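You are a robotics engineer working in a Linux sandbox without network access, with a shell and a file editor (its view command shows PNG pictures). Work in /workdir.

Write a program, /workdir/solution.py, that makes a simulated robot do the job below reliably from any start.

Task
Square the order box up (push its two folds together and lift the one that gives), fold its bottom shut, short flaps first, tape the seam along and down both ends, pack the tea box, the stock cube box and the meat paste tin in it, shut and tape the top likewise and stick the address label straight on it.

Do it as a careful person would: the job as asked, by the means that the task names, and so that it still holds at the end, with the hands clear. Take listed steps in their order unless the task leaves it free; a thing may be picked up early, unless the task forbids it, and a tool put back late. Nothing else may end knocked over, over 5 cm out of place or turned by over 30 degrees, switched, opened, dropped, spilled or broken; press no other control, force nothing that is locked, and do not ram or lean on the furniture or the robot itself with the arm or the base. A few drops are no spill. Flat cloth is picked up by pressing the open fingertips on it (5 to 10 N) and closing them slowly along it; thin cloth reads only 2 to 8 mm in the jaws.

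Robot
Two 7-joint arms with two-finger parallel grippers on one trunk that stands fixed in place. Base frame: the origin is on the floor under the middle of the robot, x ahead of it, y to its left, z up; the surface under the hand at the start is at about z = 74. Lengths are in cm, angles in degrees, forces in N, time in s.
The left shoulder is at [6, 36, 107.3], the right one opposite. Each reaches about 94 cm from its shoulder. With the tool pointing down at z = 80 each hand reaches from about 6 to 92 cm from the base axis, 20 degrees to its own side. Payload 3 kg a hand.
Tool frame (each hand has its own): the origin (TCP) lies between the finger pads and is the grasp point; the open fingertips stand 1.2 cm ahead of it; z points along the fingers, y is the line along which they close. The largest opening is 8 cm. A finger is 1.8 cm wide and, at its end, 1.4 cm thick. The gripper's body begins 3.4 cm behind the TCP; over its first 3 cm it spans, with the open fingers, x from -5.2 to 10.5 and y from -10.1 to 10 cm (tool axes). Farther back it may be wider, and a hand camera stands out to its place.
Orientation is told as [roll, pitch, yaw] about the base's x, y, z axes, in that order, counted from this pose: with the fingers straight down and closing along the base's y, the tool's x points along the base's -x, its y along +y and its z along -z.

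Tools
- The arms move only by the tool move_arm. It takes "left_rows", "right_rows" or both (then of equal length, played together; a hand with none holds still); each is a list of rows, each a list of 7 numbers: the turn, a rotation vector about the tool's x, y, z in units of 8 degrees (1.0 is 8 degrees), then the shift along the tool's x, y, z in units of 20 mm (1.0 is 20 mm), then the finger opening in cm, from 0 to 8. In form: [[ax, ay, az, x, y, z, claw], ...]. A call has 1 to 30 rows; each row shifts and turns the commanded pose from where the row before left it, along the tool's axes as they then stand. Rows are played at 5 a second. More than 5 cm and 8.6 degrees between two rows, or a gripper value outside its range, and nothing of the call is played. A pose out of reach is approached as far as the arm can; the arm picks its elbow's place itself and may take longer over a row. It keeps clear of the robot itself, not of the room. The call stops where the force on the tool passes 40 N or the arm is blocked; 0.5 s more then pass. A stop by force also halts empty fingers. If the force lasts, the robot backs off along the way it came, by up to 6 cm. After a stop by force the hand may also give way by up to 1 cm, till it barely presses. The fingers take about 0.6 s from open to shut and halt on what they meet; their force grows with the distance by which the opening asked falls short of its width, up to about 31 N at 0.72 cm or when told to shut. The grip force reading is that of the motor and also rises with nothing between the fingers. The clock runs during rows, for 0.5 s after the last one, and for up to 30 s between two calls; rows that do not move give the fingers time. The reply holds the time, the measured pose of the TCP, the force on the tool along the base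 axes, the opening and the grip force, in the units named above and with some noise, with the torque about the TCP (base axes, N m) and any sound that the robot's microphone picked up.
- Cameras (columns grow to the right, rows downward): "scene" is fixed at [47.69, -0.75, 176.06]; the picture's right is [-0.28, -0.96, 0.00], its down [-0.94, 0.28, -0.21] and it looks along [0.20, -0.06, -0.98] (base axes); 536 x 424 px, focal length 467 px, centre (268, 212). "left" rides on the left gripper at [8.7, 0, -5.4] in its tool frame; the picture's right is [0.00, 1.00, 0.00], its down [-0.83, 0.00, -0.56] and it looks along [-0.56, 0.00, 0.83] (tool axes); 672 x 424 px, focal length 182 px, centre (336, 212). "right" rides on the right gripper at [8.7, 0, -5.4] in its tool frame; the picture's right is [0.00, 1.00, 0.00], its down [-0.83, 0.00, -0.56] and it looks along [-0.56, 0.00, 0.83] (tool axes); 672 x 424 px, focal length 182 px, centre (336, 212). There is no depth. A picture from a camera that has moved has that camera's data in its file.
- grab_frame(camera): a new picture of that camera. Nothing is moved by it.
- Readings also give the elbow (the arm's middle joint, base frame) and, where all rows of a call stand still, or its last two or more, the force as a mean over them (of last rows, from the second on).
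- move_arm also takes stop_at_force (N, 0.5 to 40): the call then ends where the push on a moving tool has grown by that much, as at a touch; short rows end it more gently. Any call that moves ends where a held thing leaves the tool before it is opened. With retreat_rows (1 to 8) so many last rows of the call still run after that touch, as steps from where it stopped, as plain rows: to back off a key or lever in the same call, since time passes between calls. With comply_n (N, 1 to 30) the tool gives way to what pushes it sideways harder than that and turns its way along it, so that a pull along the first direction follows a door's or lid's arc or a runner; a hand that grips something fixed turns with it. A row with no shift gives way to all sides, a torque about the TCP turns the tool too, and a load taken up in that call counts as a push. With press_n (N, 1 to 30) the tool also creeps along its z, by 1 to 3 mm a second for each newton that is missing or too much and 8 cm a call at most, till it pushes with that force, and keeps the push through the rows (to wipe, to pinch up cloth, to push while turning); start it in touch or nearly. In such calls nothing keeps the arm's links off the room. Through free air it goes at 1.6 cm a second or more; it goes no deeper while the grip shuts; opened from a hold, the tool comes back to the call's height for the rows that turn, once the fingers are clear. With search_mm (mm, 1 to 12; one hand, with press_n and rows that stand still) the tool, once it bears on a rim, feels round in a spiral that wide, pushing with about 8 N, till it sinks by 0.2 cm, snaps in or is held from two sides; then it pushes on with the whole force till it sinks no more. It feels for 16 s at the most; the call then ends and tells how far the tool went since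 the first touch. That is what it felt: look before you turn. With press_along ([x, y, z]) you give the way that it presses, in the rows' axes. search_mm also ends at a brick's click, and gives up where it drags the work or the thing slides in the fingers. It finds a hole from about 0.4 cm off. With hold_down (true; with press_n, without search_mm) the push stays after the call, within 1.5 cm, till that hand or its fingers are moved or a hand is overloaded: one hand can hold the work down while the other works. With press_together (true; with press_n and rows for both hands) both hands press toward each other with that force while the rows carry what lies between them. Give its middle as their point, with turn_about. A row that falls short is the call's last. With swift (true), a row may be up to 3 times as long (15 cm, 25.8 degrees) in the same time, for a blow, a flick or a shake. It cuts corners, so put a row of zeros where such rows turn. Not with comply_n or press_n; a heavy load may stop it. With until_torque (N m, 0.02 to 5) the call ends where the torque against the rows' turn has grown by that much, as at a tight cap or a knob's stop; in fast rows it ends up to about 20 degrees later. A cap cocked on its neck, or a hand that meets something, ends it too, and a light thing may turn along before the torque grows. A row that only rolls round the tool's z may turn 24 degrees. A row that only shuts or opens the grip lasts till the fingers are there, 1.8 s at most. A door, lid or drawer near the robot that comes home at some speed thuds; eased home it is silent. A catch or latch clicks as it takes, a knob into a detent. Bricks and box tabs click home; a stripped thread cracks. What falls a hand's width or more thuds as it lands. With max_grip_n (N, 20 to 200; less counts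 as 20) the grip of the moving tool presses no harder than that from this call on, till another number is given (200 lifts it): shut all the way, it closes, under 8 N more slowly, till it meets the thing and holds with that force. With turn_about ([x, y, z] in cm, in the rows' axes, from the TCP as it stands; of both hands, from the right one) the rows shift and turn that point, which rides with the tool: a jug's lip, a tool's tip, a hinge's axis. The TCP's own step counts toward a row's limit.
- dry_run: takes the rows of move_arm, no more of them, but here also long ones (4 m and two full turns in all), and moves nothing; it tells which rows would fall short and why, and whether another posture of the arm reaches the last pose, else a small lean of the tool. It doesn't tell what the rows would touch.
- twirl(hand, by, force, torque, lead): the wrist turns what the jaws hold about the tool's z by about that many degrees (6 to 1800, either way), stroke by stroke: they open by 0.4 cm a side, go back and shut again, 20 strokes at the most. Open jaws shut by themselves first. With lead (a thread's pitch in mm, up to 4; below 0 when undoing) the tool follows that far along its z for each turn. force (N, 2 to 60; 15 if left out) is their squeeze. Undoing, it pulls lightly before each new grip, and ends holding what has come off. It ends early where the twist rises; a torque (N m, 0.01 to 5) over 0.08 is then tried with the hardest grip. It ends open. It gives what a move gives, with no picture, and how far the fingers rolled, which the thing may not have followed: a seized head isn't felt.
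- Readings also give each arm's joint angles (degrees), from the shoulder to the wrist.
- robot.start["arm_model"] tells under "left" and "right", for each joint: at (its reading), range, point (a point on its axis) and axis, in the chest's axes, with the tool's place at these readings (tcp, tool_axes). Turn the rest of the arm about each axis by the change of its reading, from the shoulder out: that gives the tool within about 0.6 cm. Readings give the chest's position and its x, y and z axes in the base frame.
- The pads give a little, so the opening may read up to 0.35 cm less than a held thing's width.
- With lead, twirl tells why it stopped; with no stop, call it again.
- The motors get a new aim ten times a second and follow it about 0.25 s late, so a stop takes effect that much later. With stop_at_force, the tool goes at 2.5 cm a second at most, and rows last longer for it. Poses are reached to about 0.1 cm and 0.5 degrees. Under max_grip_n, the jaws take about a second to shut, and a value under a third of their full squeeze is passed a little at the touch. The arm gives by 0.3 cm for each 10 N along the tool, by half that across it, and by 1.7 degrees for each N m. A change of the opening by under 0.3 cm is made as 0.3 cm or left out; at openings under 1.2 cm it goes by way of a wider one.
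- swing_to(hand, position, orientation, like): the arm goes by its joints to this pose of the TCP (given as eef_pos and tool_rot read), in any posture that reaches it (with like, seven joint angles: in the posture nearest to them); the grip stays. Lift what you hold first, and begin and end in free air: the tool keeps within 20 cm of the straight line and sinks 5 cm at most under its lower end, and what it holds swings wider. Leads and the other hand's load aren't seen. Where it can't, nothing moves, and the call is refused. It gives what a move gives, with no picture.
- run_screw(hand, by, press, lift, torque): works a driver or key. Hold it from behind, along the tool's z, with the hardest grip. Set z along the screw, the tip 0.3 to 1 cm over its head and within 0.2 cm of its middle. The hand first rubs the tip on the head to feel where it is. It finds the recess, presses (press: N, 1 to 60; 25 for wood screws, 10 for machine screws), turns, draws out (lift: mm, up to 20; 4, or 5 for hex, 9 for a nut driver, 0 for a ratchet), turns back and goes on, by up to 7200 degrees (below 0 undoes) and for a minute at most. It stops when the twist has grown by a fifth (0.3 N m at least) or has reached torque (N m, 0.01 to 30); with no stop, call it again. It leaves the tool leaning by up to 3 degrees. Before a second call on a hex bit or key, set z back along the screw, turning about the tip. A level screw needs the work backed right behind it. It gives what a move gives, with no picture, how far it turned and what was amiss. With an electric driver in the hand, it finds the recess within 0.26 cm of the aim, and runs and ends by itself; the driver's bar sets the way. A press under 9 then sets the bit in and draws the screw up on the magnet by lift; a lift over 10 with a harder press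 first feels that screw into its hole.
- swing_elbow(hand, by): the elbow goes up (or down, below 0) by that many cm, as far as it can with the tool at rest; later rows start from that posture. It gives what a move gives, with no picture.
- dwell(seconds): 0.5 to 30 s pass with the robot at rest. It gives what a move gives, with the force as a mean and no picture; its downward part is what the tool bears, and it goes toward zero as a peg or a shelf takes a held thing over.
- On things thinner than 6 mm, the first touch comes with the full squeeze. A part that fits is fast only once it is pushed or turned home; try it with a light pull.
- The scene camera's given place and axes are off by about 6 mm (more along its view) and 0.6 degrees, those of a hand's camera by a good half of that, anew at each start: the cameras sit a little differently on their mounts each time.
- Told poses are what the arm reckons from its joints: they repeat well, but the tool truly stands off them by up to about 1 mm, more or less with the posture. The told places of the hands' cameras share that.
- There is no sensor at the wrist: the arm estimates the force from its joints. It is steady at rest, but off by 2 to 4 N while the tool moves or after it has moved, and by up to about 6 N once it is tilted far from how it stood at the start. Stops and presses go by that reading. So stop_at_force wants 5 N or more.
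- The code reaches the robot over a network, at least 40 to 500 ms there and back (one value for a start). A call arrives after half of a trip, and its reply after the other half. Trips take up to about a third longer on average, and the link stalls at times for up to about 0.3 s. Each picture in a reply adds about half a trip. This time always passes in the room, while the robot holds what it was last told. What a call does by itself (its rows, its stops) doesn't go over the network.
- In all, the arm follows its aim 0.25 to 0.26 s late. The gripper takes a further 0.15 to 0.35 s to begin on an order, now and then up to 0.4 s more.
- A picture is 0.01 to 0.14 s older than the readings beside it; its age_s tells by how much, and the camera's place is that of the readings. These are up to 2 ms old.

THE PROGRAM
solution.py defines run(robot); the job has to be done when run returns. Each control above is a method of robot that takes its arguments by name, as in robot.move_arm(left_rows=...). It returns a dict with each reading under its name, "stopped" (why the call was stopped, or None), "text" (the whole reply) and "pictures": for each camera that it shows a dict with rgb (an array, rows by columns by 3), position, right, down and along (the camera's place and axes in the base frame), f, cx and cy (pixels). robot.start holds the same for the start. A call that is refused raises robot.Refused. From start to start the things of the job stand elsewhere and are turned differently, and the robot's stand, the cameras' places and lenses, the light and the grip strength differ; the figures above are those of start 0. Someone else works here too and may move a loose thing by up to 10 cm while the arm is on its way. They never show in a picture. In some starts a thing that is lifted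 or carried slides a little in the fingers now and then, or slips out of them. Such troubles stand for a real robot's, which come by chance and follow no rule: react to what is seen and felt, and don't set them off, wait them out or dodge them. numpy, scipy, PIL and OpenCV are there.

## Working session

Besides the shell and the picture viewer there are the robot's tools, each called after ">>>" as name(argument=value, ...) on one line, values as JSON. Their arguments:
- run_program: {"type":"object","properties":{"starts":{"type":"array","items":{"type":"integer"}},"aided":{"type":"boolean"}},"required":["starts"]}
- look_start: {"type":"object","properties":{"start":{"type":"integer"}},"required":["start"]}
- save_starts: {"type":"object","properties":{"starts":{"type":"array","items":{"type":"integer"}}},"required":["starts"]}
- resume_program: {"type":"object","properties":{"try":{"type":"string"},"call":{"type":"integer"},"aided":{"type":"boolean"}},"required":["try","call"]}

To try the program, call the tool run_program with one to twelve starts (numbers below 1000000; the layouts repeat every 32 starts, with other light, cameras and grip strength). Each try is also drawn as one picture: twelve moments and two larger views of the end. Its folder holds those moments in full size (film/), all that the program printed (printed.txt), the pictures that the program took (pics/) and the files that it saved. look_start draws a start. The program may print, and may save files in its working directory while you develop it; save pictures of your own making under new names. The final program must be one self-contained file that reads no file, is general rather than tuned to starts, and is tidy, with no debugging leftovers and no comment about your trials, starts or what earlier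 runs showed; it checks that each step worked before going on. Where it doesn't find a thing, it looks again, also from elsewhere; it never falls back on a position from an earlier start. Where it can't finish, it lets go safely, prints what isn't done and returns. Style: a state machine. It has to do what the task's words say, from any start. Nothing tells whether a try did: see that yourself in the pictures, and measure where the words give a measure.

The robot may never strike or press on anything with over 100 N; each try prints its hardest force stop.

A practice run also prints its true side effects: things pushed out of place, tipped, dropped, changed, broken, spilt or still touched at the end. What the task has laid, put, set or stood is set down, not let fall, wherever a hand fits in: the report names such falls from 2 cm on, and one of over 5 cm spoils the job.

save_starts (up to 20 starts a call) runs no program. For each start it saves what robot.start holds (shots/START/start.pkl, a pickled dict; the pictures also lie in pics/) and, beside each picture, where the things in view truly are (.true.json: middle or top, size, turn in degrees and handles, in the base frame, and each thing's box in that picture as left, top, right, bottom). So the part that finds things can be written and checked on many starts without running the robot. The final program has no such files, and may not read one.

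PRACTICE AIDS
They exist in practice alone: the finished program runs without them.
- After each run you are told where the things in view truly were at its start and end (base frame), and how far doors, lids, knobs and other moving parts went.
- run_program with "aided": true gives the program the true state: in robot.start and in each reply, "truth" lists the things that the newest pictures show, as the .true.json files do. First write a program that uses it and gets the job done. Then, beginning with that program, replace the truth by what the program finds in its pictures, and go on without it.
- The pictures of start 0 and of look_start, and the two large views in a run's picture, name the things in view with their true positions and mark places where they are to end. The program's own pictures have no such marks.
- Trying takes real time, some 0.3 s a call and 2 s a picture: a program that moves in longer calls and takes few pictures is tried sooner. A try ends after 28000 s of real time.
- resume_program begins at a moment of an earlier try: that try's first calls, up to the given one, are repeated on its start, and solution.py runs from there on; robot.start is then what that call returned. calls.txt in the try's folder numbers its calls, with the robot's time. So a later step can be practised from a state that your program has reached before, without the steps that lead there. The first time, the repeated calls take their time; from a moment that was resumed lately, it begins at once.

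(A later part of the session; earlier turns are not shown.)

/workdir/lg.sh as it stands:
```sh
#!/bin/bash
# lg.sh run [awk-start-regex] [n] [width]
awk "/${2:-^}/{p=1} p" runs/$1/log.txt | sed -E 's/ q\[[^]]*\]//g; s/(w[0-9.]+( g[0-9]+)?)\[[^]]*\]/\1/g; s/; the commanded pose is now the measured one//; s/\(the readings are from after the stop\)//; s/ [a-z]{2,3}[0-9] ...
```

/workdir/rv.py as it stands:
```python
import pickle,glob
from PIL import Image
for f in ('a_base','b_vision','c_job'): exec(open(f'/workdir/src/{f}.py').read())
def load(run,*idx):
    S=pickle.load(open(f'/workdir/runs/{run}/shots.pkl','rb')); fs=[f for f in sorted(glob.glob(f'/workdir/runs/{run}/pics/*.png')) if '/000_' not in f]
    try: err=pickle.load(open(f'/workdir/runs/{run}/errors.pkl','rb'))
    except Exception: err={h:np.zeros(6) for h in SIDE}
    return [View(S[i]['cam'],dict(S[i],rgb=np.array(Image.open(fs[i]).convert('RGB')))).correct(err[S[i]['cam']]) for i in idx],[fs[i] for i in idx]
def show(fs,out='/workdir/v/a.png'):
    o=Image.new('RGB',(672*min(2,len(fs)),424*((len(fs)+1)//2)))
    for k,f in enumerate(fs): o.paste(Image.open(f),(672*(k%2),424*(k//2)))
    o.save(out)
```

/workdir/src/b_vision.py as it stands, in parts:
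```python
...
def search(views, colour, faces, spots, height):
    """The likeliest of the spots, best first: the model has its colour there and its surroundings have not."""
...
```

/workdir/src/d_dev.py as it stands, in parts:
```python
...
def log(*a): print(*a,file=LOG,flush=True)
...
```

```bash
cd /workdir; cat src/d_dev.py; ls runs/097_start105 runs/097_start105/film | head -60; grep "^==" runs/097_start105/log.txt
```

```text
# ================= development harness =================
import pickle, json, base64, traceback, sys
def astuple(s): return (s.x,s.y,s.yaw)+((1,) if s.fallen else ())
LOG=open('log.txt','w')
def log(*a): print(*a,file=LOG,flush=True)
def r1(v,n=1): return str(np.round(np.asarray(v,float),n).tolist()).replace(', ',',')
class Spy:
    def __init__(s,r,n=0):
        s.r=r; s.start=r.start; s.Refused=r.Refused; s.n=n; s.truth={}; s.npic=0; s.last=None; s.shots=[]; s.note(r.start); s.clock=r.start.get('clock',0); s.tag=''; s.held=s.start['left_wrist_force'][2]>10
    def note(s,o):
        for x in o.get('truth') or []: s.truth[x['name']]=x
    def __getattr__(s,k):
        f=getattr(s.r,k)
        def g(**kw):
            s.n+=1; o=f(**kw); s.note(o)
            if 'left_eef_pos' in o: s.last={a:b for a,b in o.items() if a.endswith(('eef_pos','tool_rot','width'))}
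            s.clock=o.get('clock',s.clock)
            if k=='move_arm':
                t=f"{s.n} t{s.clock:.0f}"
                for h in SIDE:
                    if h+'_rows' in kw: t+=f" {h[0]}{r1(np.array(o[h+'_eef_pos'])-[0,0,74])} F{np.round(o[h+'_wrist_force']).astype(int).tolist()} w{o[h+'_width']:.2f}{' g%.0f'%o[h+'_grasp_force'] if o[h+'_grasp_force']>8 else ''}{r1(o[h+'_tool_rot']) if JOINTS else ''}".replace(', ',',')+(f" q{np.round(o[h+'_joint angles']).astype(int).tolist()}".replace(', ',',') if JOINTS or o['stopped'] and 'changed by' not in o['stopped'] else '')
                if 'left_rows' not in kw and s.held: t+=f" L{np.round(o['left_wrist_force']).astype(int).tolist()}".replace(', ',',')
                if 'left_rows' in kw: s.held=o['left_wrist_force'][2]>10
                ex=[l for l in o['text'].split('\n') if not l.startswith(('left','right','chest','clock','stop'))]
                st=o['stopped'] or ''
                log(t,'TOUCH' if 'changed by as much' in st else st[:200],' | '.join(ex)[:200])
            elif k=='grab_frame':
                p=o['pictures'][kw['camera']]; s.npic+=1
                s.shots.append(dict(n=s.n,cam=kw['camera'],tag=s.tag,truth=o.get('truth'),known=dict(s.truth),last=s.last,**{a:np.array(p[a]) for a in ('position','right','down','along','f','cx','cy')}))
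                pickle.dump(s.shots,open('shots.pkl','wb'))
            elif k in('swing_to','swing_elbow'): log(s.n,'swing',kw['hand'],np.round(o[kw['hand']+'_joint angles']).astype(int).tolist())
            elif k=='dry_run': log(s.n,'dry',o['text'][:150])
            return o
        return g
    def state(s):
        o=''
        for n,t in sorted(s.truth.items()):
            if 'now' in t and abs(t['now'])>1.5 and n not in('order box back wall','order box right wall'): o+=''.join(w[0] for w in n.split()[2:])+f"{t['now']:.0f} "
        t=s.truth.get('order box')
        return o+str(t and (t['centre'],t['yaw'],t['tilt']))
def true_box(T,shape,near):
    t=T['order box']; c=np.array(t['centre'])
    if shape=='flat':
        a=t['yaw']+90; return Spot(*(c-8.5*heading(a+90))[:2],a)
    if shape=='lying':
        a=t['yaw']+90; return Spot(*(c-8.85*cosd(T['order box left wall']['now'])*heading(a+90))[:2],a)
    l,r,k=[np.array(T[f'order box {n} wall']['centre']) for n in ('left','right','back')]
    a=near.yaw+wrap(bearing(l-r)-near.yaw,180)
    return Spot(*((l+r)/2)[:2],a)
def true_thing(T,name):
    if name=='tape gun':
        t=T['red tape gun']; return Spot(*(np.array(t['handles'][0])+6.1*heading(t['yaw']))[:2],t['yaw'])
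    if name=='label':
        t=T['address label']; return Spot(*t['centre'][:2],t['yaw']+90)
    t=T[name]; return Spot(*t['centre'][:2],t['yaw'])
# truth checks
SPY=None; SUP=[]
def _err(v,t,per=360):
    d=v.centre-t.centre; return r1([d@t.along,d@t.across,wrap(v.yaw-t.yaw,per)])
_locate=locate
def locate(*a,**k):
    o=_locate(*a,**k); SUP.append(r1(o[1],2)); return o
def _sup():
    o=''.join(SUP); SUP.clear(); return o
def _tag(views,t):
    for s in SPY.shots[-len(views):]: s['tag']=s['tag'] or t
    pickle.dump(SPY.shots,open('shots.pkl','wb'))
_see_box,_see_thing,_see_label,_see_tape=see_box,see_thing,see_label,see_tape
THINGS=[]
def see_box(views,shapes,yaw,deck):
    if THINGS: log('   things',' '.join(THINGS)); THINGS.clear()
    o=_see_box(views,shapes,yaw,deck); _tag(views,f'box:{shapes[0]}:{int(deck<15)}'); e=''
    try: e='err'+_err(o[1],true_box(SPY.truth,o[0],o[1]),180)+' '+SPY.state()
    except Exception: pass
    log(f'   BOX p{SPY.npic-len(views)}',shapes[0],'->',o and (o[0]+r1(astuple(o[1]))),_sup(),e); return o
def see_thing(views,name,height=0.0,near=None,sure=0.68,anyhow=False):
    o=_see_thing(views,name,height,near,sure,anyhow); e=''
    try: e='err'+_err(o,true_thing(SPY.truth,name),1 if 'tin' in name else 180)
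    except Exception: pass
    if near and sure==0.68 and sys._getframe(1).f_code.co_name=='see': THINGS.append(f"{name.split()[0]}{_sup()}{e if o else '-'}"+(f' MOVED {o.distance(near):.1f}' if o and o.distance(near)>1.5 else '')); return o
    _tag(views,'thing:'+name)
    t=SPY.truth.get({'tape gun':'red tape gun'}.get(name,name))
    log(f'   THING p{SPY.npic-len(views)}',name,o and r1(astuple(o)),_sup(),e,t and (t['centre'],t['yaw'],t['tilt'])); return o
def see_label(views,near,height):
    o=_see_label(views,near,height); e=''; _tag(views,'label')
    try: e='err'+_err(o,true_thing(SPY.truth,'label'),180)
    except Exception: pass
    t=SPY.truth.get('address label')
    log(f'   LABEL p{SPY.npic-len(views)}',o and r1(astuple(o)),_sup(),e,t and (t['centre'],t['yaw'],t['tilt'])); return o
def see_tape(views,box,deck):
    o=_see_tape(views,box,deck); _tag(views,'tape'); log(f'   TAPE p{SPY.npic-len(views)}',o); return o or TRUE
_see_gun_slip=see_gun_slip
def see_gun_slip(views,pose):
    o=_see_gun_slip(views,pose); _tag(views,'slip'); t=SPY.truth.get('red tape gun'); e=''
    if t:
        c,h=[(np.array(q)-pose[0])@pose[1] for q in (t['centre'],t['handles'][0])]; d=unit((h-c)*(1,0,1)); e=f"true {r1(h*(1,0,1)-6.1*d)} {np.degrees(np.arctan2(-d[2],d[0])):.1f}"
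    log(f'   SLIP p{SPY.npic-1}',o and (r1(o[0]),round(np.degrees(np.arctan2(o[1][0,2],o[1][0,0])),1)),_sup(),e); return o
def in_hand(job,hand,name,tag):
    spy=job.arms.robot
    if not spy.truth or not TRUE: return
    job.cameras.look(hand); _tag([0],'held:'+tag); t=spy.truth.get(name); p,R=job.arms.pose(hand)
    if t: log(f'   HELD p{spy.npic-1}',tag,r1((np.array(t['centre'])-p)@R),[r1((np.array(h)-p)@R) for h in t.get('handles',[])],t['yaw'],t['tilt'])
_move=Arms.move
def move(s,path,*a,**k):
    ok=_move(s,path,*a,**k)
    if not ok and not s.reading['stopped']:
        for h in path[-1]:
            miss=np.linalg.norm(s.pose(h)[0]-path[-1][h][0])
            if miss>1:
                t=s.robot.r.dry_run(**{h+'_rows':s.rows(h,[path[-1][h]])})['text']; s.robot.n+=1
                log(f'   SHORT {h} by {miss:.1f} q',np.round(s.reading[h+'_joint angles']).astype(int).tolist(),'elbow',r1(s.reading[h+'_elbow'],0),t[:300].replace('\n',' | '))
    return ok
Arms.move=move
class DevJob(Job):
    def step(s,state):
        spy=s.arms.robot
        d={k:v for k,v in s.__dict__.items() if k not in('arms','cameras')}
        e=dict(errors=s.cameras.errors)
        blob=plain(dict(state=state,job=d,eyes=e,claw=s.arms.claw,aim=s.arms.aim,reading={k:v for k,v in s.arms.reading.items() if k not in('pictures','truth','arm_model')},truth=spy.truth,n=spy.n))
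        pickle.dump(blob,open(f'state_{spy.n}.pkl','wb'))
        log(f'== {state} call {spy.n} t{spy.clock:.0f}')
        if state in STOP and s.started: raise SystemExit
        s.started=True
        try: return super().step(state)
        except Setback as e:
            log('SETBACK',e)
            if HALT: print('SETBACK',state,e); raise SystemExit
            raise
    def hold_edge(s):
        in_hand(s,'right','red tape gun','gun mid'); super().hold_edge()
    def run_tape(s):
        super().run_tape(); in_hand(s,'right','red tape gun','gun done')
    def stow(s,name,entry,goal):
        in_hand(s,STOWAGE[name].hand,name,name); super().stow(name,entry,goal)
    def calibrate(s):
        o=super().calibrate(); pickle.dump(s.cameras.errors,open('errors.pkl','wb')); log('   CAL',s.table_edge,[r1(e,2) for e in s.cameras.errors.values()]); return o
def plain(x):
    if isinstance(x,Spot): return ('Spot',x.x,x.y,x.yaw,x.fallen)
    if isinstance(x,dict): return {k:plain(v) for k,v in x.items()}
    return x
def unplain(x):
    if isinstance(x,tuple) and len(x) in(4,5) and isinstance(x[0],str) and x[0]=='Spot': return Spot(*x[1:])
    if isinstance(x,dict): return {k:unplain(v) for k,v in x.items()}
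    return x
def run(robot):
    B=unplain(pickle.loads(base64.b64decode(RESUME))) if RESUME else None
    if B: B["job"]["bumps"]=Counter(B["job"].get("bumps",{}))
    if B: B["job"]["visits"]=Counter(B["job"].get("visits",{})); B['state']={'label':'take_label'}.get(B['state'],B['state'])
    if B: B["job"]["strips"]=Counter(B["job"].get("strips",{}))
    if B and B["job"].get("blank"): B["job"].setdefault("table_edge",B["job"]["blank"].x-19)
    if B: B["job"].setdefault("handled",{'tape gun'} if B["job"]["gun_home"] else set())
    spy=Spy(robot,B['n'] if B else 0)
    if B: spy.start=B['reading']; spy.truth={**B['truth'],**spy.truth}
    job=DevJob(spy)
    globals()['SPY']=spy
    if B:
        job.__dict__.update(B['job']); job.cameras.__dict__.update(B['eyes']); job.arms.claw=B['claw']; job.arms.aim=B['aim']
    job.started=False
    try:
        if 'experiment' in globals(): experiment(job,spy)
        else: job.run(*([B['state']] if B else []))
    except SystemExit: pass
    except Exception: print(traceback.format_exc()[-900:])
    log('END',spy.state())
runs/097_start105:
calls.txt
errors.pkl
film
film.png
log.txt
pics
printed.txt
shots.pkl
solution.py
state_0.pkl
state_118.pkl
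state_18.pkl
state_185.pkl
state_196.pkl
state_199.pkl
state_216.pkl
state_238.pkl
state_260.pkl
state_282.pkl
state_307.pkl
state_338.pkl
state_36.pkl
state_395.pkl
state_407.pkl
state_410.pkl
state_424.pkl
state_437.pkl
state_51.pkl
state_66.pkl
state_80.pkl
state_99.pkl

runs/097_start105/film:
00_0s.png
01_35s.png
02_67s.png
03_114s.png
04_146s.png
05_211s.png
06_261s.png
07_371s.png
08_459s.png
09_634s.png
10_747s.png
11_868s.png
== calibrate call 0 t0
== survey call 18 t16
== square call 36 t27
== stand_on_end call 51 t68
== fold_short_flaps call 66 t101
== fold_long_flaps call 80 t131
== tape call 99 t169
== tape call 118 t196
== inspect_tape call 185 t345
== tidy_gun call 196 t356
== turn_upright call 199 t358
== pack call 216 t400
== pack call 238 t445
== pack call 260 t484
== fold_short_flaps call 282 t523
== fold_long_flaps call 307 t570
== tape call 338 t635
== inspect_tape call 395 t748
== tidy_gun call 407 t762
== take_label call 410 t764
== lay_label call 424 t786
== smooth_label call 437 t814
```

```bash
cd /workdir; ./lg.sh 097_start105 "^== .*tape" 75 190
```

```text
== tape call 99 t169
100 t173 l[49.1,18.8,38.9] F[1,0,-1] w8.00 r[49.0,-25.3,39.0] F[0,-1,0] w8.00  
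   THING p36 tape gun [67.6,-41.7,-4.2] [0.98,0.95] err[-0.0,-0.0,-0.2] ([70.9, -40.2, 76.9], -4.0, 0)
103 t174 l[49.0,18.8,39.0] F[0,0,-1] w8.00 r[49.0,-25.3,39.0] F[0,-1,0] w8.00  
   things tea[0.9,0.38]err[-0.1,-0.0,-0.3] stock[0.0,0.92]err[-0.0,0.0,-2.0] meat[0.0,1.0]err[-0.1,-0.1,0.0] tape[0.98,0.95]err[-0.0,0.0,-0.2] label[0.91,0.56]err[-0.0,0.6,89.8]
   BOX p38 long flaps ajar -> long flaps ajar[62.3,-3.1,-11.9] [0.63,0.91][0.35,0.67][0.66,0.43] err[0.2,0.2,0.2] ([59.9, -11.7, 87.6], -12.0, 90)
106 t178 r[61.6,-41.3,25.0] F[0,-1,0] w8.00  
   THING p40 tape gun [67.7,-41.8,-4.1] [0.98] err[0.1,-0.0,-0.1] ([70.9, -40.2, 76.9], -4.0, 0)
108 t180 r[65.7,-41.6,14.8] F[1,0,0] w8.00  
   THING p41 tape gun [67.6,-41.8,-4.1] [0.94] err[0.0,-0.1,-0.1] ([70.9, -40.2, 76.9], -4.0, 0)
110 t183 r[67.5,-41.8,8.9] F[0,1,0] w4.99  
111 t186 r[67.6,-41.8,2.9] F[2,1,0] w4.99  
112 t188 r[67.6,-41.8,2.9] F[1,1,1] w2.20 g34  
113 t189 r[67.6,-41.8,12.2] F[1,0,0] w0.00 g26 stopped in row 5 (right hand): the held thing left the tool 
114 t191 r[67.6,-41.8,12.2] F[-1,-1,1] w5.02  
115 t192 r[67.5,-41.8,23.9] F[0,1,-2] w5.02  
SETBACK the tape gun slipped from the jaws
116 t193 l[48.9,18.7,39.0] F[0,0,-1] w8.00  
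117 t194 r[67.5,-41.7,24.0] F[1,0,-1] w6.54  
118 t196 l[49.0,18.7,39.0] F[1,0,-2] w8.00 r[67.4,-41.8,33.9] F[0,0,-1] w6.54  
== tape call 118 t196
119 t197 l[49.0,18.9,39.0] F[0,0,-1] w8.00 r[49.1,-25.0,38.8] F[0,0,-1] w8.00  
   THING p42 tape gun [66.4,-43.4,-2.2] [0.98,0.98][0.78,0.72] err[0.0,0.0,-0.2] ([69.7, -41.7, 76.9], -2.0, 0)
122 t199 l[49.0,18.9,39.0] F[0,0,-1] w8.00 r[48.9,-25.1,39.1] F[0,0,1] w8.00  
   things tea[0.9,0.36]err[-0.1,-0.0,0.2] stock[0.0,0.93]err[-0.0,-0.0,-1.9] meat[0.0,1.0]err[-0.1,-0.1,-0.0] tape[0.98,0.98]err[0.0,-0.0,-0.2] label[0.88,0.6]err[0.0,0.6,-90.0]
   BOX p44 long flaps ajar -> long flaps ajar[62.3,-3.1,-12.0] [0.62,0.92][0.34,0.68][0.4,0.67] err[0.2,0.2,0.1] ([59.9, -11.7, 87.6], -12.0, 90)
125 t203 r[60.5,-43.2,24.9] F[0,0,-1] w8.00  
   THING p46 tape gun [66.5,-43.4,-2.1] [1.0] err[0.1,0.0,-0.1] ([69.7, -41.7, 76.9], -2.0, 0)
127 t205 r[64.5,-43.3,14.8] F[1,0,-1] w8.00  
   THING p47 tape gun [66.4,-43.4,-2.1] [0.96] err[0.0,-0.0,-0.1] ([69.7, -41.7, 76.9], -2.0, 0)
129 t208 r[66.4,-43.4,8.9] F[0,-1,1] w4.99  
130 t211 r[66.5,-43.3,3.0] F[0,0,1] w4.99  
131 t213 r[66.5,-43.4,3.0] F[-2,0,2] w2.20 g34  
132 t216 r[67.6,-41.7,20.9] F[-1,0,-5] w2.20 g34  
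133 t221 r[60.5,-31.4,29.0] F[-2,2,0] w2.20 g34  
134 t223 r[78.6,-21.9,34.0] F[-3,2,1] w2.20 g34  
135 t225 r[81.7,-7.2,34.0] F[0,0,1] w2.20 g34  
136 t227 l[57.3,2.0,47.8] F[1,1,-2] w8.00  
   SLIP p48 ('[0.0,0.0,0.1]', np.float64(1.3)) [0.78] true [0.1,0.0,0.0] 0.4
138 t229 l[54.2,-1.4,30.2] F[1,0,0] w8.00  
139 t232 l[54.3,-1.4,20.5] F[0,-1,13] w7.90  
140 t232 l[54.3,-1.4,20.3] F[0,-1,13] w7.90  
141 t233 l[54.3,-1.4,20.2] F[0,-1,15] w7.87  
142 t234 l[54.3,-1.5,20.2] F[0,0,18] w7.87  
143 t235 l[54.3,-1.5,20.2] F[-1,0,20] w7.87  
144 t236 l[54.3,-1.6,20.2] F[-1,1,21] w7.87  
145 t238 r[78.0,-6.6,30.3] F[-2,1,1] w2.20 g34 L[-1,-1,21]  
146 t241 r[75.8,-6.2,32.8] F[5,0,0] w2.23 g34 L[-2,0,21]  heard: rip
147 t244 r[75.8,-6.2,36.0] F[4,-1,-1] w2.23 g34 L[-2,0,22]  heard: rip
148 t247 r[73.5,-5.6,38.3] F[-1,2,2] w2.20 g34 L[0,-1,20]  
149 t248 r[73.5,-5.5,38.1] F[-2,2,2] w2.20 g34 L[-1,-1,21]  
150 t248 r[73.6,-5.6,37.8] F[-2,2,1] w2.20 g34 L[-2,0,22]  
151 t249 r[73.5,-5.6,37.8] F[-1,2,8] w2.20 g35 L[-1,-1,21]  heard: rip
152 t250 r[73.5,-5.6,37.8] F[0,2,10] w2.20 g34 L[0,-1,21]  
153 t252 r[68.1,-4.4,37.7] F[1,1,9] w2.20 g34 L[-1,-1,22]  heard: rip
154 t255 l[59.3,22.1,27.3] F[-1,-2,1] w8.00  
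155 t260 l[66.0,4.5,21.4] F[2,2,0] w6.01  
156 t261 l[66.1,4.4,20.3] F[2,0,7] w6.01  
157 t262 l[66.2,4.4,20.3] F[2,0,14] w6.01  
158 t263 l[66.2,4.5,20.3] F[1,0,17] w6.01  
159 t264 l[66.2,4.4,20.3] F[1,0,19] w6.01  
160 t269 r[50.4,-0.5,37.6] F[0,-1,8] w2.20 g34 L[1,0,18]  heard: rip, rip, rip, rip, rip
161 t273 r[34.5,2.7,26.5] F[-2,0,7] w2.20 g34 L[2,1,18]  heard: rip
162 t276 r[31.9,3.2,24.9] F[-1,1,2] w2.20 g34 L[1,0,17]  
163 t279 r[32.9,3.1,24.9] F[-2,2,2] w2.20 g34 L[1,0,18]  
164 t282 r[32.9,3.0,19.5] F[-4,2,3] w2.20 g34 L[0,1,18]  
165 t289 r[31.3,3.2,25.8] F[-1,1,1] w2.20 g33 L[1,0,18]  heard: snap, rip, rip
166 t290 r[31.1,3.3,24.8] F[0,3,2] w2.20 g34 L[2,0,18]  
167 t295 r[32.2,3.1,24.8] F[-2,2,1] w2.20 g34 L[2,1,17]  
168 t298 r[32.5,3.1,19.5] F[-3,1,1] w2.20 g34 L[2,0,17]  
169 t304 r[31.3,3.3,25.9] F[0,0,1] w2.20 g34 L[1,-1,18]  
170 t307 r[30.0,3.6,24.6] F[-1,2,0] w2.20 g33 L[1,-1,18]  
171 t312 r[32.0,3.1,24.6] F[-2,1,0] w2.20 g34 L[1,0,19]  
172 t315 r[32.3,3.1,19.6] F[-2,1,1] w2.20 g34 L[0,0,19]  
173 t318 r[38.0,1.9,27.1] F[-2,1,1] w2.20 g34 L[1,1,19]  
```

```bash
cd /workdir; ./lg.sh 097_start105 "^172 " 26 190; cat runs/097_start105/printed.txt; python nw.py 097; cat nw.py
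```

```text
172 t315 r[32.3,3.1,19.6] F[-2,1,1] w2.20 g34 L[0,0,19]  
173 t318 r[38.0,1.9,27.1] F[-2,1,1] w2.20 g34 L[1,1,19]  
174 t319 r[39.2,1.7,28.0] F[-3,1,0] w2.20 g34 L[1,1,17]  
175 t320 r[40.2,1.5,28.5] F[-2,2,2] w2.20 g34 L[1,1,18]  
176 t321 r[41.3,1.2,29.0] F[-2,1,1] w2.20 g34 L[1,1,17]  
177 t323 r[36.5,2.3,28.9] F[0,1,2] w2.20 g35 L[1,1,17]  
178 t327 r[38.3,-22.7,36.4] F[-2,2,2] w2.20 g35 L[3,0,20]  heard: snap
179 t333 r[67.4,-41.4,21.3] F[-1,0,-3] w2.20 g34 L[2,0,20]  
180 t335 r[67.7,-42.0,20.9] F[0,1,-3] w2.20 g35 L[2,0,20]  
181 t339 r[67.6,-41.6,4.6] F[0,1,-4] w2.20 g34 L[2,0,20]  
182 t340 r[67.5,-41.7,3.0] F[0,-1,-2] w2.20 g34 L[2,0,19]  
183 t342 r[67.6,-41.6,2.9] F[1,-1,0] w4.99 L[2,0,19]  
184 t344 r[67.5,-41.7,23.9] F[0,1,-1] w4.99 L[1,0,18]  
185 t345 l[66.1,4.4,30.1] F[2,2,-1] w6.01  
== inspect_tape call 185 t345
186 t348 l[48.9,18.9,39.0] F[1,0,0] w8.00 r[48.9,-25.1,39.0] F[-1,0,0] w8.00  
   THING p49 tape gun [67.6,-41.7,-4.5] [0.98,0.98][0.71,0.74] err[0.0,-0.0,-0.5] ([70.9, -40.2, 76.9], -4.0, 0)
189 t350 l[48.9,18.9,39.0] F[2,0,0] w8.00 r[49.1,-25.1,39.0] F[-1,1,0] w8.00  
   things tea[0.9,0.41]err[-0.1,-0.1,0.2] stock[0.03,0.9]err[-0.1,0.0,-6.0] meat[0.0,1.0]err[-0.1,-0.1,0.0] tape[0.98,0.98]err[0.0,0.0,-0.3] label[0.87,0.73]err[-0.0,0.7,89.5]
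   BOX p51 shut -> shut[62.5,-3.3,-10.8] [0.72,0.91][0.62,0.88] err[0.2,0.2,0.6] ([60.2, -11.9, 87.6], -11.0, 90)
194 t354 l[38.4,6.4,28.9] F[0,-1,0] w8.00  
196 t356 l[38.5,6.4,35.8] F[1,-1,0] w8.00  
   TAPE p53 True
== tidy_gun call 196 t356
197 t358 l[49.0,18.5,39.0] F[0,0,-1] w8.00 r[49.0,-25.3,39.0] F[0,1,1] w8.00  
   THING p56 tape gun [67.6,-41.7,-4.4] [0.98,0.96][0.69,0.74] err[0.0,-0.0,-0.4] ([70.9, -40.2, 76.9], -4.0, 0)
tape: the tape gun slipped from the jaws
The order is packed, taped and labelled.
097_start101 150 g 33 bot x 31.8 +1.0 +0.3  Fx -2 -2 -8 -5 ['rip'] ['rip'] cut 4
097_start101 382 g 34 top x 31.2 +0.7 +0.1  Fx -3 -1 -6 -10 ['rip'] ['rip, snap, rip'] cut 3
097_start104 162 g 20 bot x 33.8 +1.0 +0.2  Fx 0 2 -2 -3 ['rip'] ['rip'] cut 3
097_start104 413 g 21 top x 31.8 +0.8 +0.2  Fx 1 2 -3 -4 ['rip'] ['rip, snap, rip'] cut 3
097_start105 162 g 34 bot x 31.9 +1.0 +0.0  Fx -2 -1 -2 -4 [] [] cut 2
097_start105 166 g 34 bot x 31.1 +1.1 +0.3  Fx -1 0 -2 -3 [] [] cut None
097_start105 170 g 33 bot x 30.0 +2.0 +0.3  Fx 0 -1 -2 -2 [] [] cut 7
097_start105 382 g 34 top x 31.6 +0.9 +0.1  Fx -2 -2 -4 -8 [] ['rip, rip, snap, rip'] cut 3
097_start106 153 g 40 bot x 32.4 +0.9 +0.1  Fx 2 1 -4 -5 ['rip'] ['rip'] cut 3
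097_start106 380 g 40 top x 31.9 +0.9 +0.1  Fx 0 -1 -4 -8 ['rip'] ['rip, snap, rip'] cut 3
097_start107 142 g 30 bot x 31.6 +1.0 +0.2  Fx 2 3 -3 -4 ['rip'] ['rip'] cut 3
097_start107 342 g 30 top x 31.7 +1.1 +0.0  Fx 2 1 -3 -5 ['rip'] ['rip, snap, rip'] cut 3
097_start114 142 g 45 bot x 32.0 +1.3 +0.1  Fx -1 -1 -5 -6 ['rip'] ['rip'] cut 4
097_start114 416 g 46 top x 32.2 +0.9 +0.0  Fx 0 0 -5 -6 ['rip'] ['rip, snap, rip'] cut 3
097_start118 142 g 34 bot x 32.3 +0.7 +0.2  Fx 2 2 -4 -4 ['rip'] ['rip'] cut 4
097_start118 395 g 34 top x 32.3 +0.4 +0.1  Fx -1 1 -4 -6 ['rip'] ['rip, snap, rip'] cut 4
097_start120 143 g 40 bot x 31.5 +0.9 +0.1  Fx -2 0 -4 -8 ['rip'] ['rip'] cut 7
097_start120 370 g 40 top x 31.8 +0.7 +0.0  Fx 0 -1 -6 -9 ['rip'] ['rip, snap, rip'] cut 3
097_start122 149 g 26 bot x 31.5 +1.0 +0.2  Fx 0 0 -4 -6 ['rip'] ['rip'] cut 7
097_start122 435 g 26 top x 31.6 +1.2 +0.0  Fx 0 0 -4 -8 [] ['rip, rip, snap, rip'] cut 4
097_start123 144 g 44 bot x 32.2 +1.0 +0.2  Fx 2 1 -2 -5 [] ['rip, rip'] cut 4
097_start123 345 g 44 top x 31.6 +1.0 +0.0  Fx 2 1 -4 -7 ['rip'] ['rip, snap, rip'] cut 3
097_start98 145 g 37 bot x 31.5 +0.9 +0.1  Fx -3 -2 -4 -5 [] ['rip'] cut 3
097_start98 356 g 37 top x 32.3 +0.7 +-0.1  Fx -2 -2 -7 -10 ['rip'] ['rip, snap, rip'] cut 3
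import re,glob,sys
import numpy as np
for d in sorted(sum([glob.glob(f'runs/{r}_start*') for r in sys.argv[1:]],[])):
    L=[l for l in open(d+'/log.txt').read().split('\n')]
    R=[]
    for l in L:
        m=re.match(r'(\d+) t\d+ r\[(.*?)\] F\[(.*?)\] w([\d.]+)( g(\d+))?(.*)',l)
        if m: R.append((int(m[1]),np.array(eval(m[2])),eval(m[3]),float(m[4]),m[6],re.findall(r'heard: ([a-z, ]*)',m[7])))
    for i in range(3,len(R)-4):
        if 4.5<R[i][1][2]-R[i+1][1][2]<5.8 and R[i][4] and abs(R[i][1][2]-R[i-1][1][2])<0.3 and R[i][1][0]<42:
            a,b,c=R[i-1:i+2]
            cut=next((k for k in range(2,8) if 'snap' in str(R[i+k][5])),None)
            print(d[5:],a[0],'g',a[4],'top' if a[1][2]<20 else 'bot',f"x {a[1][0]:.1f} +{b[1][0]-a[1][0]:.1f} +{c[1][0]-b[1][0]:.1f}  Fx {R[i-2][2][0]} {a[2][0]} {b[2][0]} {c[2][0]}",b[5],c[5],'cut',cut)
```

```bash
cd /workdir; python -c "
from rv import *
import glob
fs=[f for f in sorted(glob.glob('/workdir/runs/097_start105/pics/*.png')) if '/000_' not in f]
fs2=[f for f in sorted(glob.glob('/workdir/runs/097_start106/pics/*.png')) if '/000_' not in f]
print(fs[53:56])
import re
l=[x for x in open('runs/097_start106/log.txt') if 'TAPE' in x][0]; k=int(re.search(r'p(\d+)',l)[1])
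o=Image.new('RGB',(1344,848))
o.paste(Image.open(fs[55]).crop((168,40,504,252)).resize((672,424),Image.LANCZOS),(0,0))
o.paste(Image.open(fs2[k+2]).crop((168,40,504,252)).resize((672,424),Image.LANCZOS),(672,0))
o.paste(Image.open(fs[54]).crop((168,0,504,212)).resize((672,424),Image.LANCZOS),(0,424))
o.paste(Image.open('runs/097_start105/film/07_371s.png').resize((672,424)),(672,424))
o.save('v/a.png')
"
```

```text
['/workdir/runs/097_start105/pics/226_left.png', '/workdir/runs/097_start105/pics/228_right.png', '/workdir/runs/097_start105/pics/230_left.png']
```

View /workdir/v/a.png

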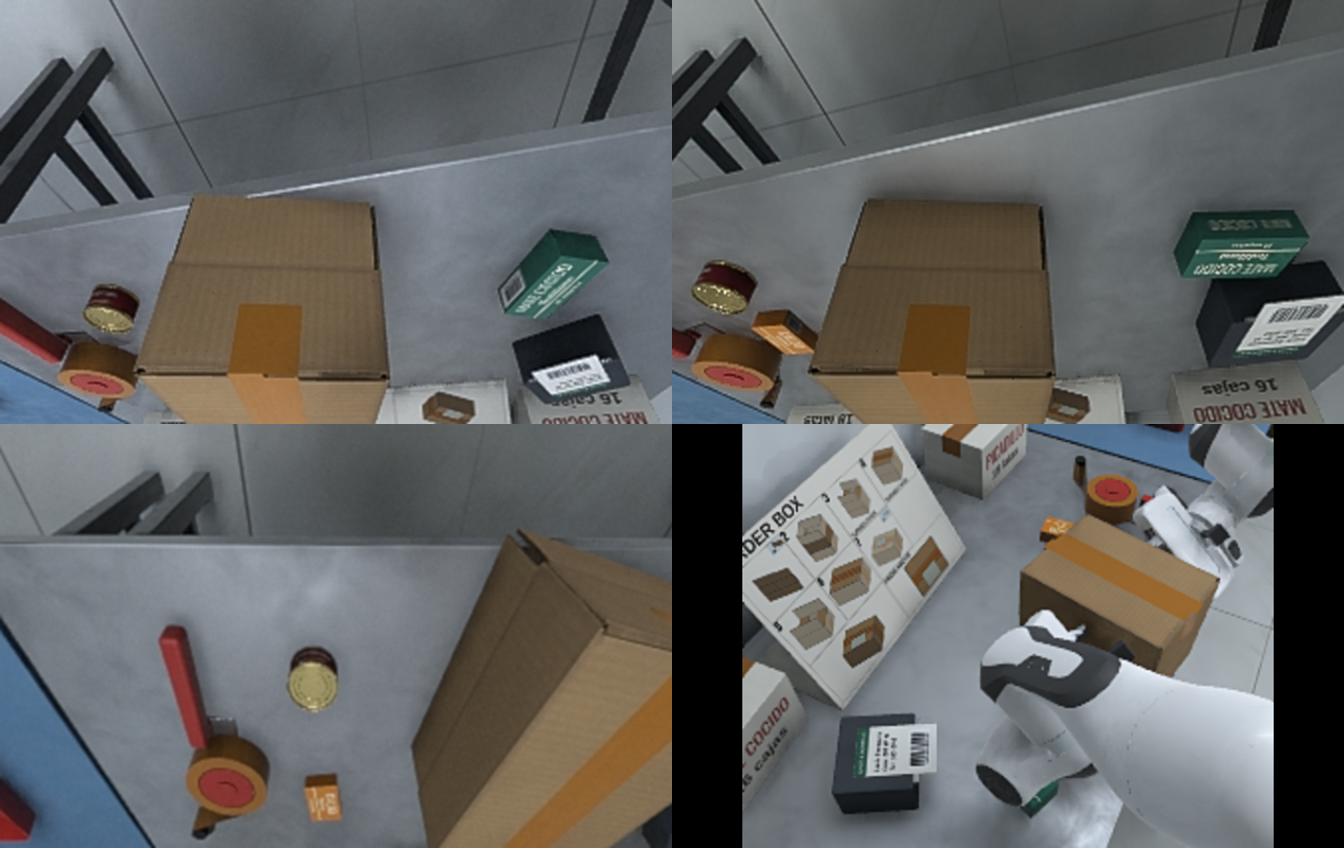

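```bash
cd /workdir; cat runs/097_start114/printed.txt; grep "^==" runs/097_start114/log.txt | tr '\n' ' '; grep -n "SETBACK\|SHORT" runs/097_start114/log.txt | cut -c1-300
```

```text
tape: it found no way there; nothing moved
tape: the tape gun has slid down in the jaws
tape: the box had to be slid back to its place
The order is packed, taped and labelled.
== calibrate call 0 t0 == survey call 18 t16 == square call 36 t28 == stand_on_end call 51 t69 == fold_short_flaps call 65 t101 == fold_long_flaps call 80 t133 == tape call 99 t173 == inspect_tape call 156 t290 == tidy_gun call 167 t302 == turn_upright call 170 t304 == pack call 189 t349 == pack call 213 t400 == pack call 235 t440 == fold_short_flaps call 257 t479 == fold_long_flaps call 281 t526 == tape call 316 t592 == tape call 321 t598 == tape call 353 t659 == tape call 370 t681 == inspect_tape call 429 t801 == tidy_gun call 442 t822 == take_label call 445 t824 == lay_label call 460 t850 == smooth_label call 473 t878 340:SETBACK the tape gun has slid down in the jaws
358:SETBACK the box had to be slid back to its place
```

```bash
cd /workdir; cat runs/097_start116/printed.txt; ./lg.sh 097_start116 "^== tape" 60 200
```

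```text
tape: stopped in row 6 (right hand): the held thing left the tool; the commanded pose is now the measured one
tape: the box had to be slid back to its place
tape: there is no room to slide the tape gun
tape: there is no room to slide the tape gun
tape: there is no room to slide the tape gun
tape: there is no room to slide the tape gun
tape: there is no room to slide the tape gun
Not done: tape the bottom, pack the goods, fold the top shut, tape the top, stick the label on, put the tape gun back
== tape call 100 t178
101 t182 l[49.0,11.3,39.0] F[1,0,-1] w7.99 r[49.0,-32.6,38.9] F[2,1,0] w7.99  
   THING p36 tape gun [72.7,-61.3,3.9] [0.96,0.96] err[0.3,-0.3,-0.1] ([75.5, -59.1, 76.9], 4.0, 0)
104 t183 l[49.0,11.4,39.0] F[1,0,-1] w7.99 r[49.0,-32.6,39.0] F[1,2,0] w7.99  
   things tea[0.82,0.5]err[0.0,0.0,-0.3] stock[0.75,0.97]err[0.3,-0.1,-1.5] meat[1.0,1.0]err[0.1,0.1,-0.0] tape[0.98,0.96]err[0.3,-0.3,-0.0] label[0.93,0.29]err[-0.1,0.4,-89.3]
   BOX p38 long flaps ajar -> long flaps ajar[62.1,-10.5,-13.6] [0.81,0.73][0.58,0.46][0.76,0.41] err[0.3,0.1,-0.6] ([59.5, -18.9, 87.6], -13.0, 90)
107 t188 r[66.8,-61.8,24.9] F[1,0,-1] w7.99  
   THING p40 tape gun [72.8,-61.1,3.8] [1.0] err[0.4,-0.1,-0.2] ([75.5, -59.1, 76.9], 4.0, 0)
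109 t190 r[70.8,-61.2,15.0] F[-1,1,-1] w7.99  
   THING p41 tape gun [72.5,-61.1,3.8] [0.93] err[0.1,-0.1,-0.2] ([75.5, -59.1, 76.9], 4.0, 0)
111 t194 r[72.5,-61.1,9.0] F[0,1,0] w5.00  
112 t197 r[72.4,-61.1,3.0] F[0,2,-1] w5.00  
113 t198 r[72.4,-61.1,3.0] F[-1,3,-1] w2.21 g24  
114 t201 r[72.4,-61.1,21.0] F[0,2,-6] w2.21 g25  
115 t206 r[59.5,-38.8,29.0] F[4,0,-6] w2.21 g26  
116 t209 r[77.9,-29.8,34.0] F[2,0,-6] w2.21 g25  
117 t211 r[81.0,-16.7,34.1] F[3,0,-3] w0.00 g19 stopped in row 6 (right hand): the held thing left the tool heard: thud
118 t212 r[80.9,-16.7,34.1] F[3,0,-3] w4.96  
119 t213 r[80.9,-16.7,34.1] F[3,0,-3] w4.96  
SETBACK stopped in row 6 (right hand): the held thing left the tool
120 t214 l[49.0,11.4,39.0] F[1,0,1] w7.99  
121 t216 r[80.9,-16.7,34.1] F[3,0,-3] w6.46  
122 t217 l[49.0,11.4,39.0] F[0,0,1] w7.99 r[80.9,-16.7,34.1] F[3,0,-2] w6.46  
== tape call 122 t217
123 t221 l[49.1,11.6,39.0] F[0,1,1] w7.99 r[49.0,-32.5,38.9] F[1,1,-2] w7.96  
   THING p42 tape gun None [0.0,0.0][0.0,0.0]  ([91.1, -19.3, 76.9], 97.0, 0)
126 t224 l[55.9,23.5,38.1] F[2,1,0] w7.99 r[56.1,-44.4,38.0] F[0,1,-1] w7.96  
   THING p44 tape gun None [0.0,0.0][0.0,0.0]  ([91.1, -19.3, 76.9], 97.0, 0)
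129 t228 l[44.1,6.4,44.0] F[0,1,0] w7.99 r[44.0,-27.6,44.0] F[0,2,-1] w7.96  
   THING p46 tape gun None [0.0,0.0][0.0,0.0]  ([91.1, -19.3, 76.9], 97.0, 0)
132 t231 l[48.9,11.5,39.2] F[0,0,-1] w7.99 r[48.9,-32.4,39.0] F[2,2,-1] w7.96  
   THING p48 tape gun [93.4,-22.2,97.9] [0.28,0.99][0.04,0.61] err[0.1,-0.2,0.9] ([91.1, -19.3, 76.9], 97.0, 0)
135 t236 l[49.0,11.4,38.9] F[1,0,-1] w7.99 r[49.0,-32.6,39.0] F[1,2,-2] w7.96  
   things tea[0.89,0.0]err[-0.0,-0.2,-0.7] stock[0.68,1.0]err[0.3,-0.1,-1.0] meat[0.6,1.0]err[0.1,-0.0,0.1] tape[0.29,0.99]err[0.1,-0.3,0.5] label[0.95,0.38]err[-0.1,0.4,-89.2]
   BOX p50 long flaps ajar -> long flaps ajar[55.4,-8.8,-27.1] [0.74,0.78][0.42,0.62][0.63,0.66] err[0.1,0.0,-0.4] ([51.1, -16.4, 87.6], -27.0, 90)
138 t242 l[47.9,-4.9,30.2] F[0,2,-1] w7.99  
139 t244 l[47.8,-5.0,20.5] F[-1,2,11] w7.89  
140 t245 l[47.8,-5.0,20.3] F[-2,1,12] w7.85  
141 t246 l[47.8,-5.0,20.2] F[-2,1,16] w7.85  
142 t247 l[47.8,-5.0,20.2] F[-2,2,17] w7.85  
143 t248 l[47.8,-5.0,20.2] F[-3,3,21] w7.85  
144 t251 l[53.5,-8.8,20.2] F[-8,4,19] w7.89  
SETBACK the box had to be slid back to its place
145 t252 l[53.5,-8.8,20.2] F[-8,4,19] w7.89  
146 t254 r[49.0,-32.5,39.0] F[0,1,-2] w7.96 L[-8,4,19]  
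147 t257 l[53.8,-8.8,32.8] F[-1,2,-1] w7.99 r[49.0,-32.6,39.0] F[0,1,-1] w7.96  
== tape call 147 t257
148 t258 l[49.0,11.5,39.0] F[1,-1,0] w7.99 r[49.0,-32.5,39.0] F[1,2,-1] w7.96  
   THING p52 tape gun [93.3,-22.1,97.4] [0.0,0.85][0.0,0.73] err[0.2,-0.1,0.4] ([91.1, -19.3, 76.9], 97.0, 0)
151 t261 l[49.0,11.5,39.0] F[1,0,0] w7.99 r[48.9,-32.6,39.0] F[1,1,-1] w7.96  
   things tea[0.84,0.49]err[0.0,0.0,-0.1] stock[0.71,0.97]err[0.3,-0.0,0.1] meat[1.0,1.0]err[0.1,0.0,0.0] tape[0.0,0.86]err[0.2,-0.3,0.4] label[0.95,0.42]err[-0.1,0.4,-88.6]
   BOX p54 long flaps ajar -> long flaps ajar[62.1,-10.8,-14.6] [0.8,0.74][0.55,0.53][0.71,0.59] err[0.3,0.1,-0.3] ([59.4, -19.1, 87.6], -14.0, 90)
SETBACK there is no room to slide the tape gun
154 t265 l[49.0,11.4,39.0] F[1,-1,0] w7.99  
155 t266 r[49.0,-32.6,39.0] F[2,1,-1] w7.96  
156 t267 l[49.0,11.4,39.0] F[1,-1,0] w7.99 r[49.0,-32.6,39.0] F[2,1,-1] w7.96  
== tape call 156 t267
157 t268 l[48.9,11.2,39.0] F[1,0,0] w7.99 r[49.0,-32.8,39.1] F[1,2,-1] w7.96  
   THING p56 tape gun [93.4,-22.2,97.4] [0.0,0.86][0.0,0.77] err[0.1,-0.3,0.4] ([91.1, -19.3, 76.9], 97.0, 0)
160 t270 l[49.0,11.3,39.0] F[1,0,0] w7.99 r[49.0,-32.8,39.0] F[1,1,-1] w7.96  
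```

```bash
cd /workdir; ./lg.sh 097_start114 "^== tape call 316" 62 180; ls runs/097_start116/film
```

```text
== tape call 316 t592
317 t595 l[49.0,14.1,39.0] F[1,0,0] w7.94 r[49.0,-29.9,39.0] F[1,0,0] w8.01  
319 t596 l[49.0,14.1,39.0] F[2,-1,0] w7.94  
320 t597 r[49.0,-29.9,39.0] F[1,0,-1] w8.01  
321 t598 l[49.0,14.1,39.0] F[2,-1,0] w7.94 r[49.0,-29.9,39.0] F[1,0,-1] w8.01  
== tape call 321 t598
322 t599 l[49.0,14.2,39.0] F[2,0,-1] w7.94 r[49.1,-29.8,39.0] F[0,-1,0] w8.01  
323 swing left [6, -24, 22, 139, 0, 46, 27]
   THING p80 tape gun [73.7,-57.7,21.1] [0.97,0.98][0.77,0.61] err[0.0,-0.3,0.1] ([76.0, -54.7, 76.9], 21.0, 0)
326 t606 l[49.0,14.1,39.0] F[2,1,0] w7.94 r[49.0,-29.9,39.0] F[0,-1,-1] w8.01  
   things tape[0.97,0.98]err[-0.0,-0.3,0.1] label[0.83,0.51]err[-0.1,0.5,89.7]
   BOX p82 long flaps ajar -> long flaps ajar[61.3,-7.7,-11.5] [0.9,0.96][0.57,0.58][0.63,0.72] err[0.1,-0.0,0.2] ([59.6, -16.2, 79.2], 168.0, 90)
329 t610 r[68.1,-60.0,24.8] F[-1,0,-2] w8.01  
   THING p84 tape gun [73.7,-57.5,21.2] [1.0] err[0.1,-0.1,0.2] ([76.0, -54.7, 76.9], 21.0, 0)
331 t613 r[71.8,-58.3,14.9] F[0,0,0] w8.01  
   THING p85 tape gun [73.6,-57.6,21.0] [0.96] err[-0.1,-0.1,0.0] ([76.0, -54.7, 76.9], 21.0, 0)
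333 t617 r[73.6,-57.5,8.9] F[-1,0,0] w5.00  
334 t620 r[73.6,-57.5,2.9] F[0,0,-1] w5.00  
335 t621 r[73.6,-57.5,2.9] F[0,0,-1] w2.20 g45  
336 t624 r[73.5,-57.5,20.9] F[1,-1,-6] w2.20 g44  
337 t630 r[59.7,-35.9,28.8] F[0,-2,-4] w2.20 g44  
338 t632 r[77.8,-26.4,26.2] F[0,-3,6] w2.66 g45  
339 t633 r[77.8,-26.3,26.2] F[1,-2,11] w2.66 g45  
340 t634 r[80.7,-11.6,25.7] F[-1,-3,7] w2.69 g45  
341 t635 r[80.7,-11.7,25.8] F[-1,-1,4] w2.66 g45  
342 t637 l[56.2,-2.6,39.6] F[0,2,-1] w7.94  
   SLIP p86 ('[-8.8,0.0,-3.1]', np.float64(-16.4)) [0.62] true [-8.7,-0.0,-2.6] -14.2
344 t639 r[80.3,-11.8,39.3] F[1,-1,-6] w2.20 g45  
345 t645 r[63.6,-54.5,24.6] F[0,-1,-5] w2.20 g45  
346 t647 r[65.1,-61.1,19.5] F[0,0,-5] w2.20 g45  
347 t650 r[65.0,-60.8,4.2] F[-1,-1,-1] w2.20 g45  
348 t652 r[65.0,-60.9,2.8] F[0,0,-4] w2.20 g45 TOUCH 
349 t654 r[64.9,-60.8,2.8] F[1,0,-2] w5.00  
350 t655 r[64.9,-60.8,24.0] F[0,-1,-2] w5.00  
SETBACK the tape gun has slid down in the jaws
351 t656 l[56.2,-2.6,39.6] F[3,1,-1] w7.94  
352 t658 r[64.9,-60.8,24.0] F[0,0,-2] w6.51  
353 t659 l[56.2,-2.6,39.6] F[4,3,-1] w7.94 r[64.9,-60.9,25.6] F[0,0,-2] w6.51  
== tape call 353 t659
354 t661 l[49.0,14.4,39.0] F[4,-1,0] w7.94 r[48.9,-29.8,39.1] F[1,-2,-1] w8.01  
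   THING p87 tape gun [74.1,-57.6,20.7] [0.97,0.98][0.79,0.64] err[-0.1,-0.3,-0.3] ([76.5, -54.6, 76.9], 21.0, 0)
357 t663 l[49.0,14.3,39.0] F[3,2,0] w7.94 r[49.0,-29.6,39.0] F[1,0,-2] w8.01  
   things tape[0.97,0.98]err[-0.0,-0.3,-0.2] label[0.86,0.53]err[-0.1,0.5,89.3]
   BOX p89 long flaps ajar -> long flaps ajar[62.1,-4.0,5.2] [0.82,0.93][0.56,0.56][0.63,0.87] err[0.2,0.1,-0.0] ([62.9, -12.7, 79.2], -175.0, 90)
360 t667 l[53.8,-4.8,22.0] F[2,0,1] w7.94  
361 t670 l[54.0,-4.8,12.3] F[3,0,12] w7.91  
362 t671 l[54.0,-4.9,12.1] F[4,1,13] w7.88  
363 t672 l[54.0,-4.9,11.9] F[2,1,13] w7.88  
364 t672 l[54.0,-4.9,11.8] F[0,2,16] w7.88  
365 t673 l[54.0,-4.9,11.8] F[-1,4,20] w7.88  
366 t674 l[54.0,-4.9,11.8] F[-1,4,22] w7.88  
367 t677 l[54.7,-5.9,11.8] F[2,6,23] w7.98  
SETBACK the box had to be slid back to its place
368 t678 l[54.7,-5.9,11.8] F[1,6,23] w7.98  
369 t679 r[49.0,-29.7,39.0] F[0,-1,0] w8.01 L[1,6,23]  
370 t681 l[54.4,-5.9,24.6] F[0,0,0] w7.94 r[49.0,-29.7,39.0] F[-1,-2,-1] w8.01  
== tape call 370 t681
371 t683 l[49.0,14.2,39.0] F[2,1,0] w7.94 r[49.0,-29.6,39.0] F[1,0,-1] w8.01  
   THING p91 tape gun [74.1,-57.6,20.8] [0.96,0.98][0.73,0.61] err[-0.1,-0.3,-0.2] ([76.5, -54.6, 76.9], 21.0, 0)
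374 t685 l[49.0,14.2,39.1] F[2,1,-1] w7.94 r[49.0,-29.8,39.0] F[0,-1,-1] w8.01  
   things tape[0.97,0.98]err[-0.0,-0.3,-0.2] label[0.86,0.53]err[-0.1,0.4,88.9]
   BOX p93 long flaps ajar -> long flaps ajar[62.9,-7.0,-8.4] [0.92,0.95][0.53,0.6][0.88,0.83] err[0.2,-0.1,0.1] ([61.6, -15.5, 79.2], 172.0, 90)
00_0s.png
01_20s.png
02_40s.png
03_62s.png
04_82s.png
05_103s.png
06_133s.png
07_157s.png
08_188s.png
09_221s.png
10_266s.png
11_304s.png
```

```bash
cd /workdir; python -c "
from rv import *
V,fs=load('097_start116',49,53)
o=Image.new('RGB',(1344,848))
o.paste(Image.open(fs[0]).crop((200,100,536,312)).resize((672,424),Image.LANCZOS),(0,0))
o.paste(Image.open(fs[1]).crop((200,100,536,312)).resize((672,424),Image.LANCZOS),(672,0))
o.paste(Image.open('runs/097_start116/film/11_304s.png').resize((672,424)),(0,424))
o.paste(Image.open(sorted(glob.glob('runs/097_start116/pics/000_scene.png'))[0]),(672,424))
o.save('v/a.png')
"; cat shots/20/pics/000_scene.true.json | python -c "
import json,sys
d=json.load(sys.stdin)
for t in (d if isinstance(d,list) else d.get('things',d)): print({k:v for k,v in t.items() if k!='box'} if isinstance(t,dict) else t)
" | cut -c1-200 | grep -v "order box "
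```

```text
{'name': 'order box', 'centre': [66.1, -11.3, 74.2], 'size': [24.0, 10.1, 0.4], 'yaw': -80.0, 'tilt': 0, 'foot_top_z': [74.0, 74.3]}
{'name': 'tea box', 'centre': [58.2, 12.9, 76.0], 'size': [10.0, 5.5, 4.0], 'yaw': 69.0, 'tilt': 0, 'foot_top_z': [74.0, 78.0]}
{'name': 'stock cube box', 'centre': [57.3, -46.6, 75.4], 'size': [7.5, 4.8, 2.8], 'yaw': -10.0, 'tilt': 0, 'foot_top_z': [74.0, 76.8]}
{'name': 'meat paste tin', 'centre': [49.4, -31.1, 75.9], 'size': [5.4, 5.4, 3.8], 'yaw': 5.0, 'tilt': 0, 'foot_top_z': [74.0, 77.8]}
{'name': 'address label', 'centre': [77.6, 18.9, 81.5], 'size': [7.6, 11.4, 0.0], 'yaw': -105.0, 'tilt': 0, 'foot_top_z': [81.4, 81.6]}
{'name': 'label feeder', 'centre': [80.1, 18.3, 77.7], 'size': [12.0, 11.8, 7.5], 'yaw': -105.0, 'tilt': 0, 'foot_top_z': [74.0, 81.5]}
```

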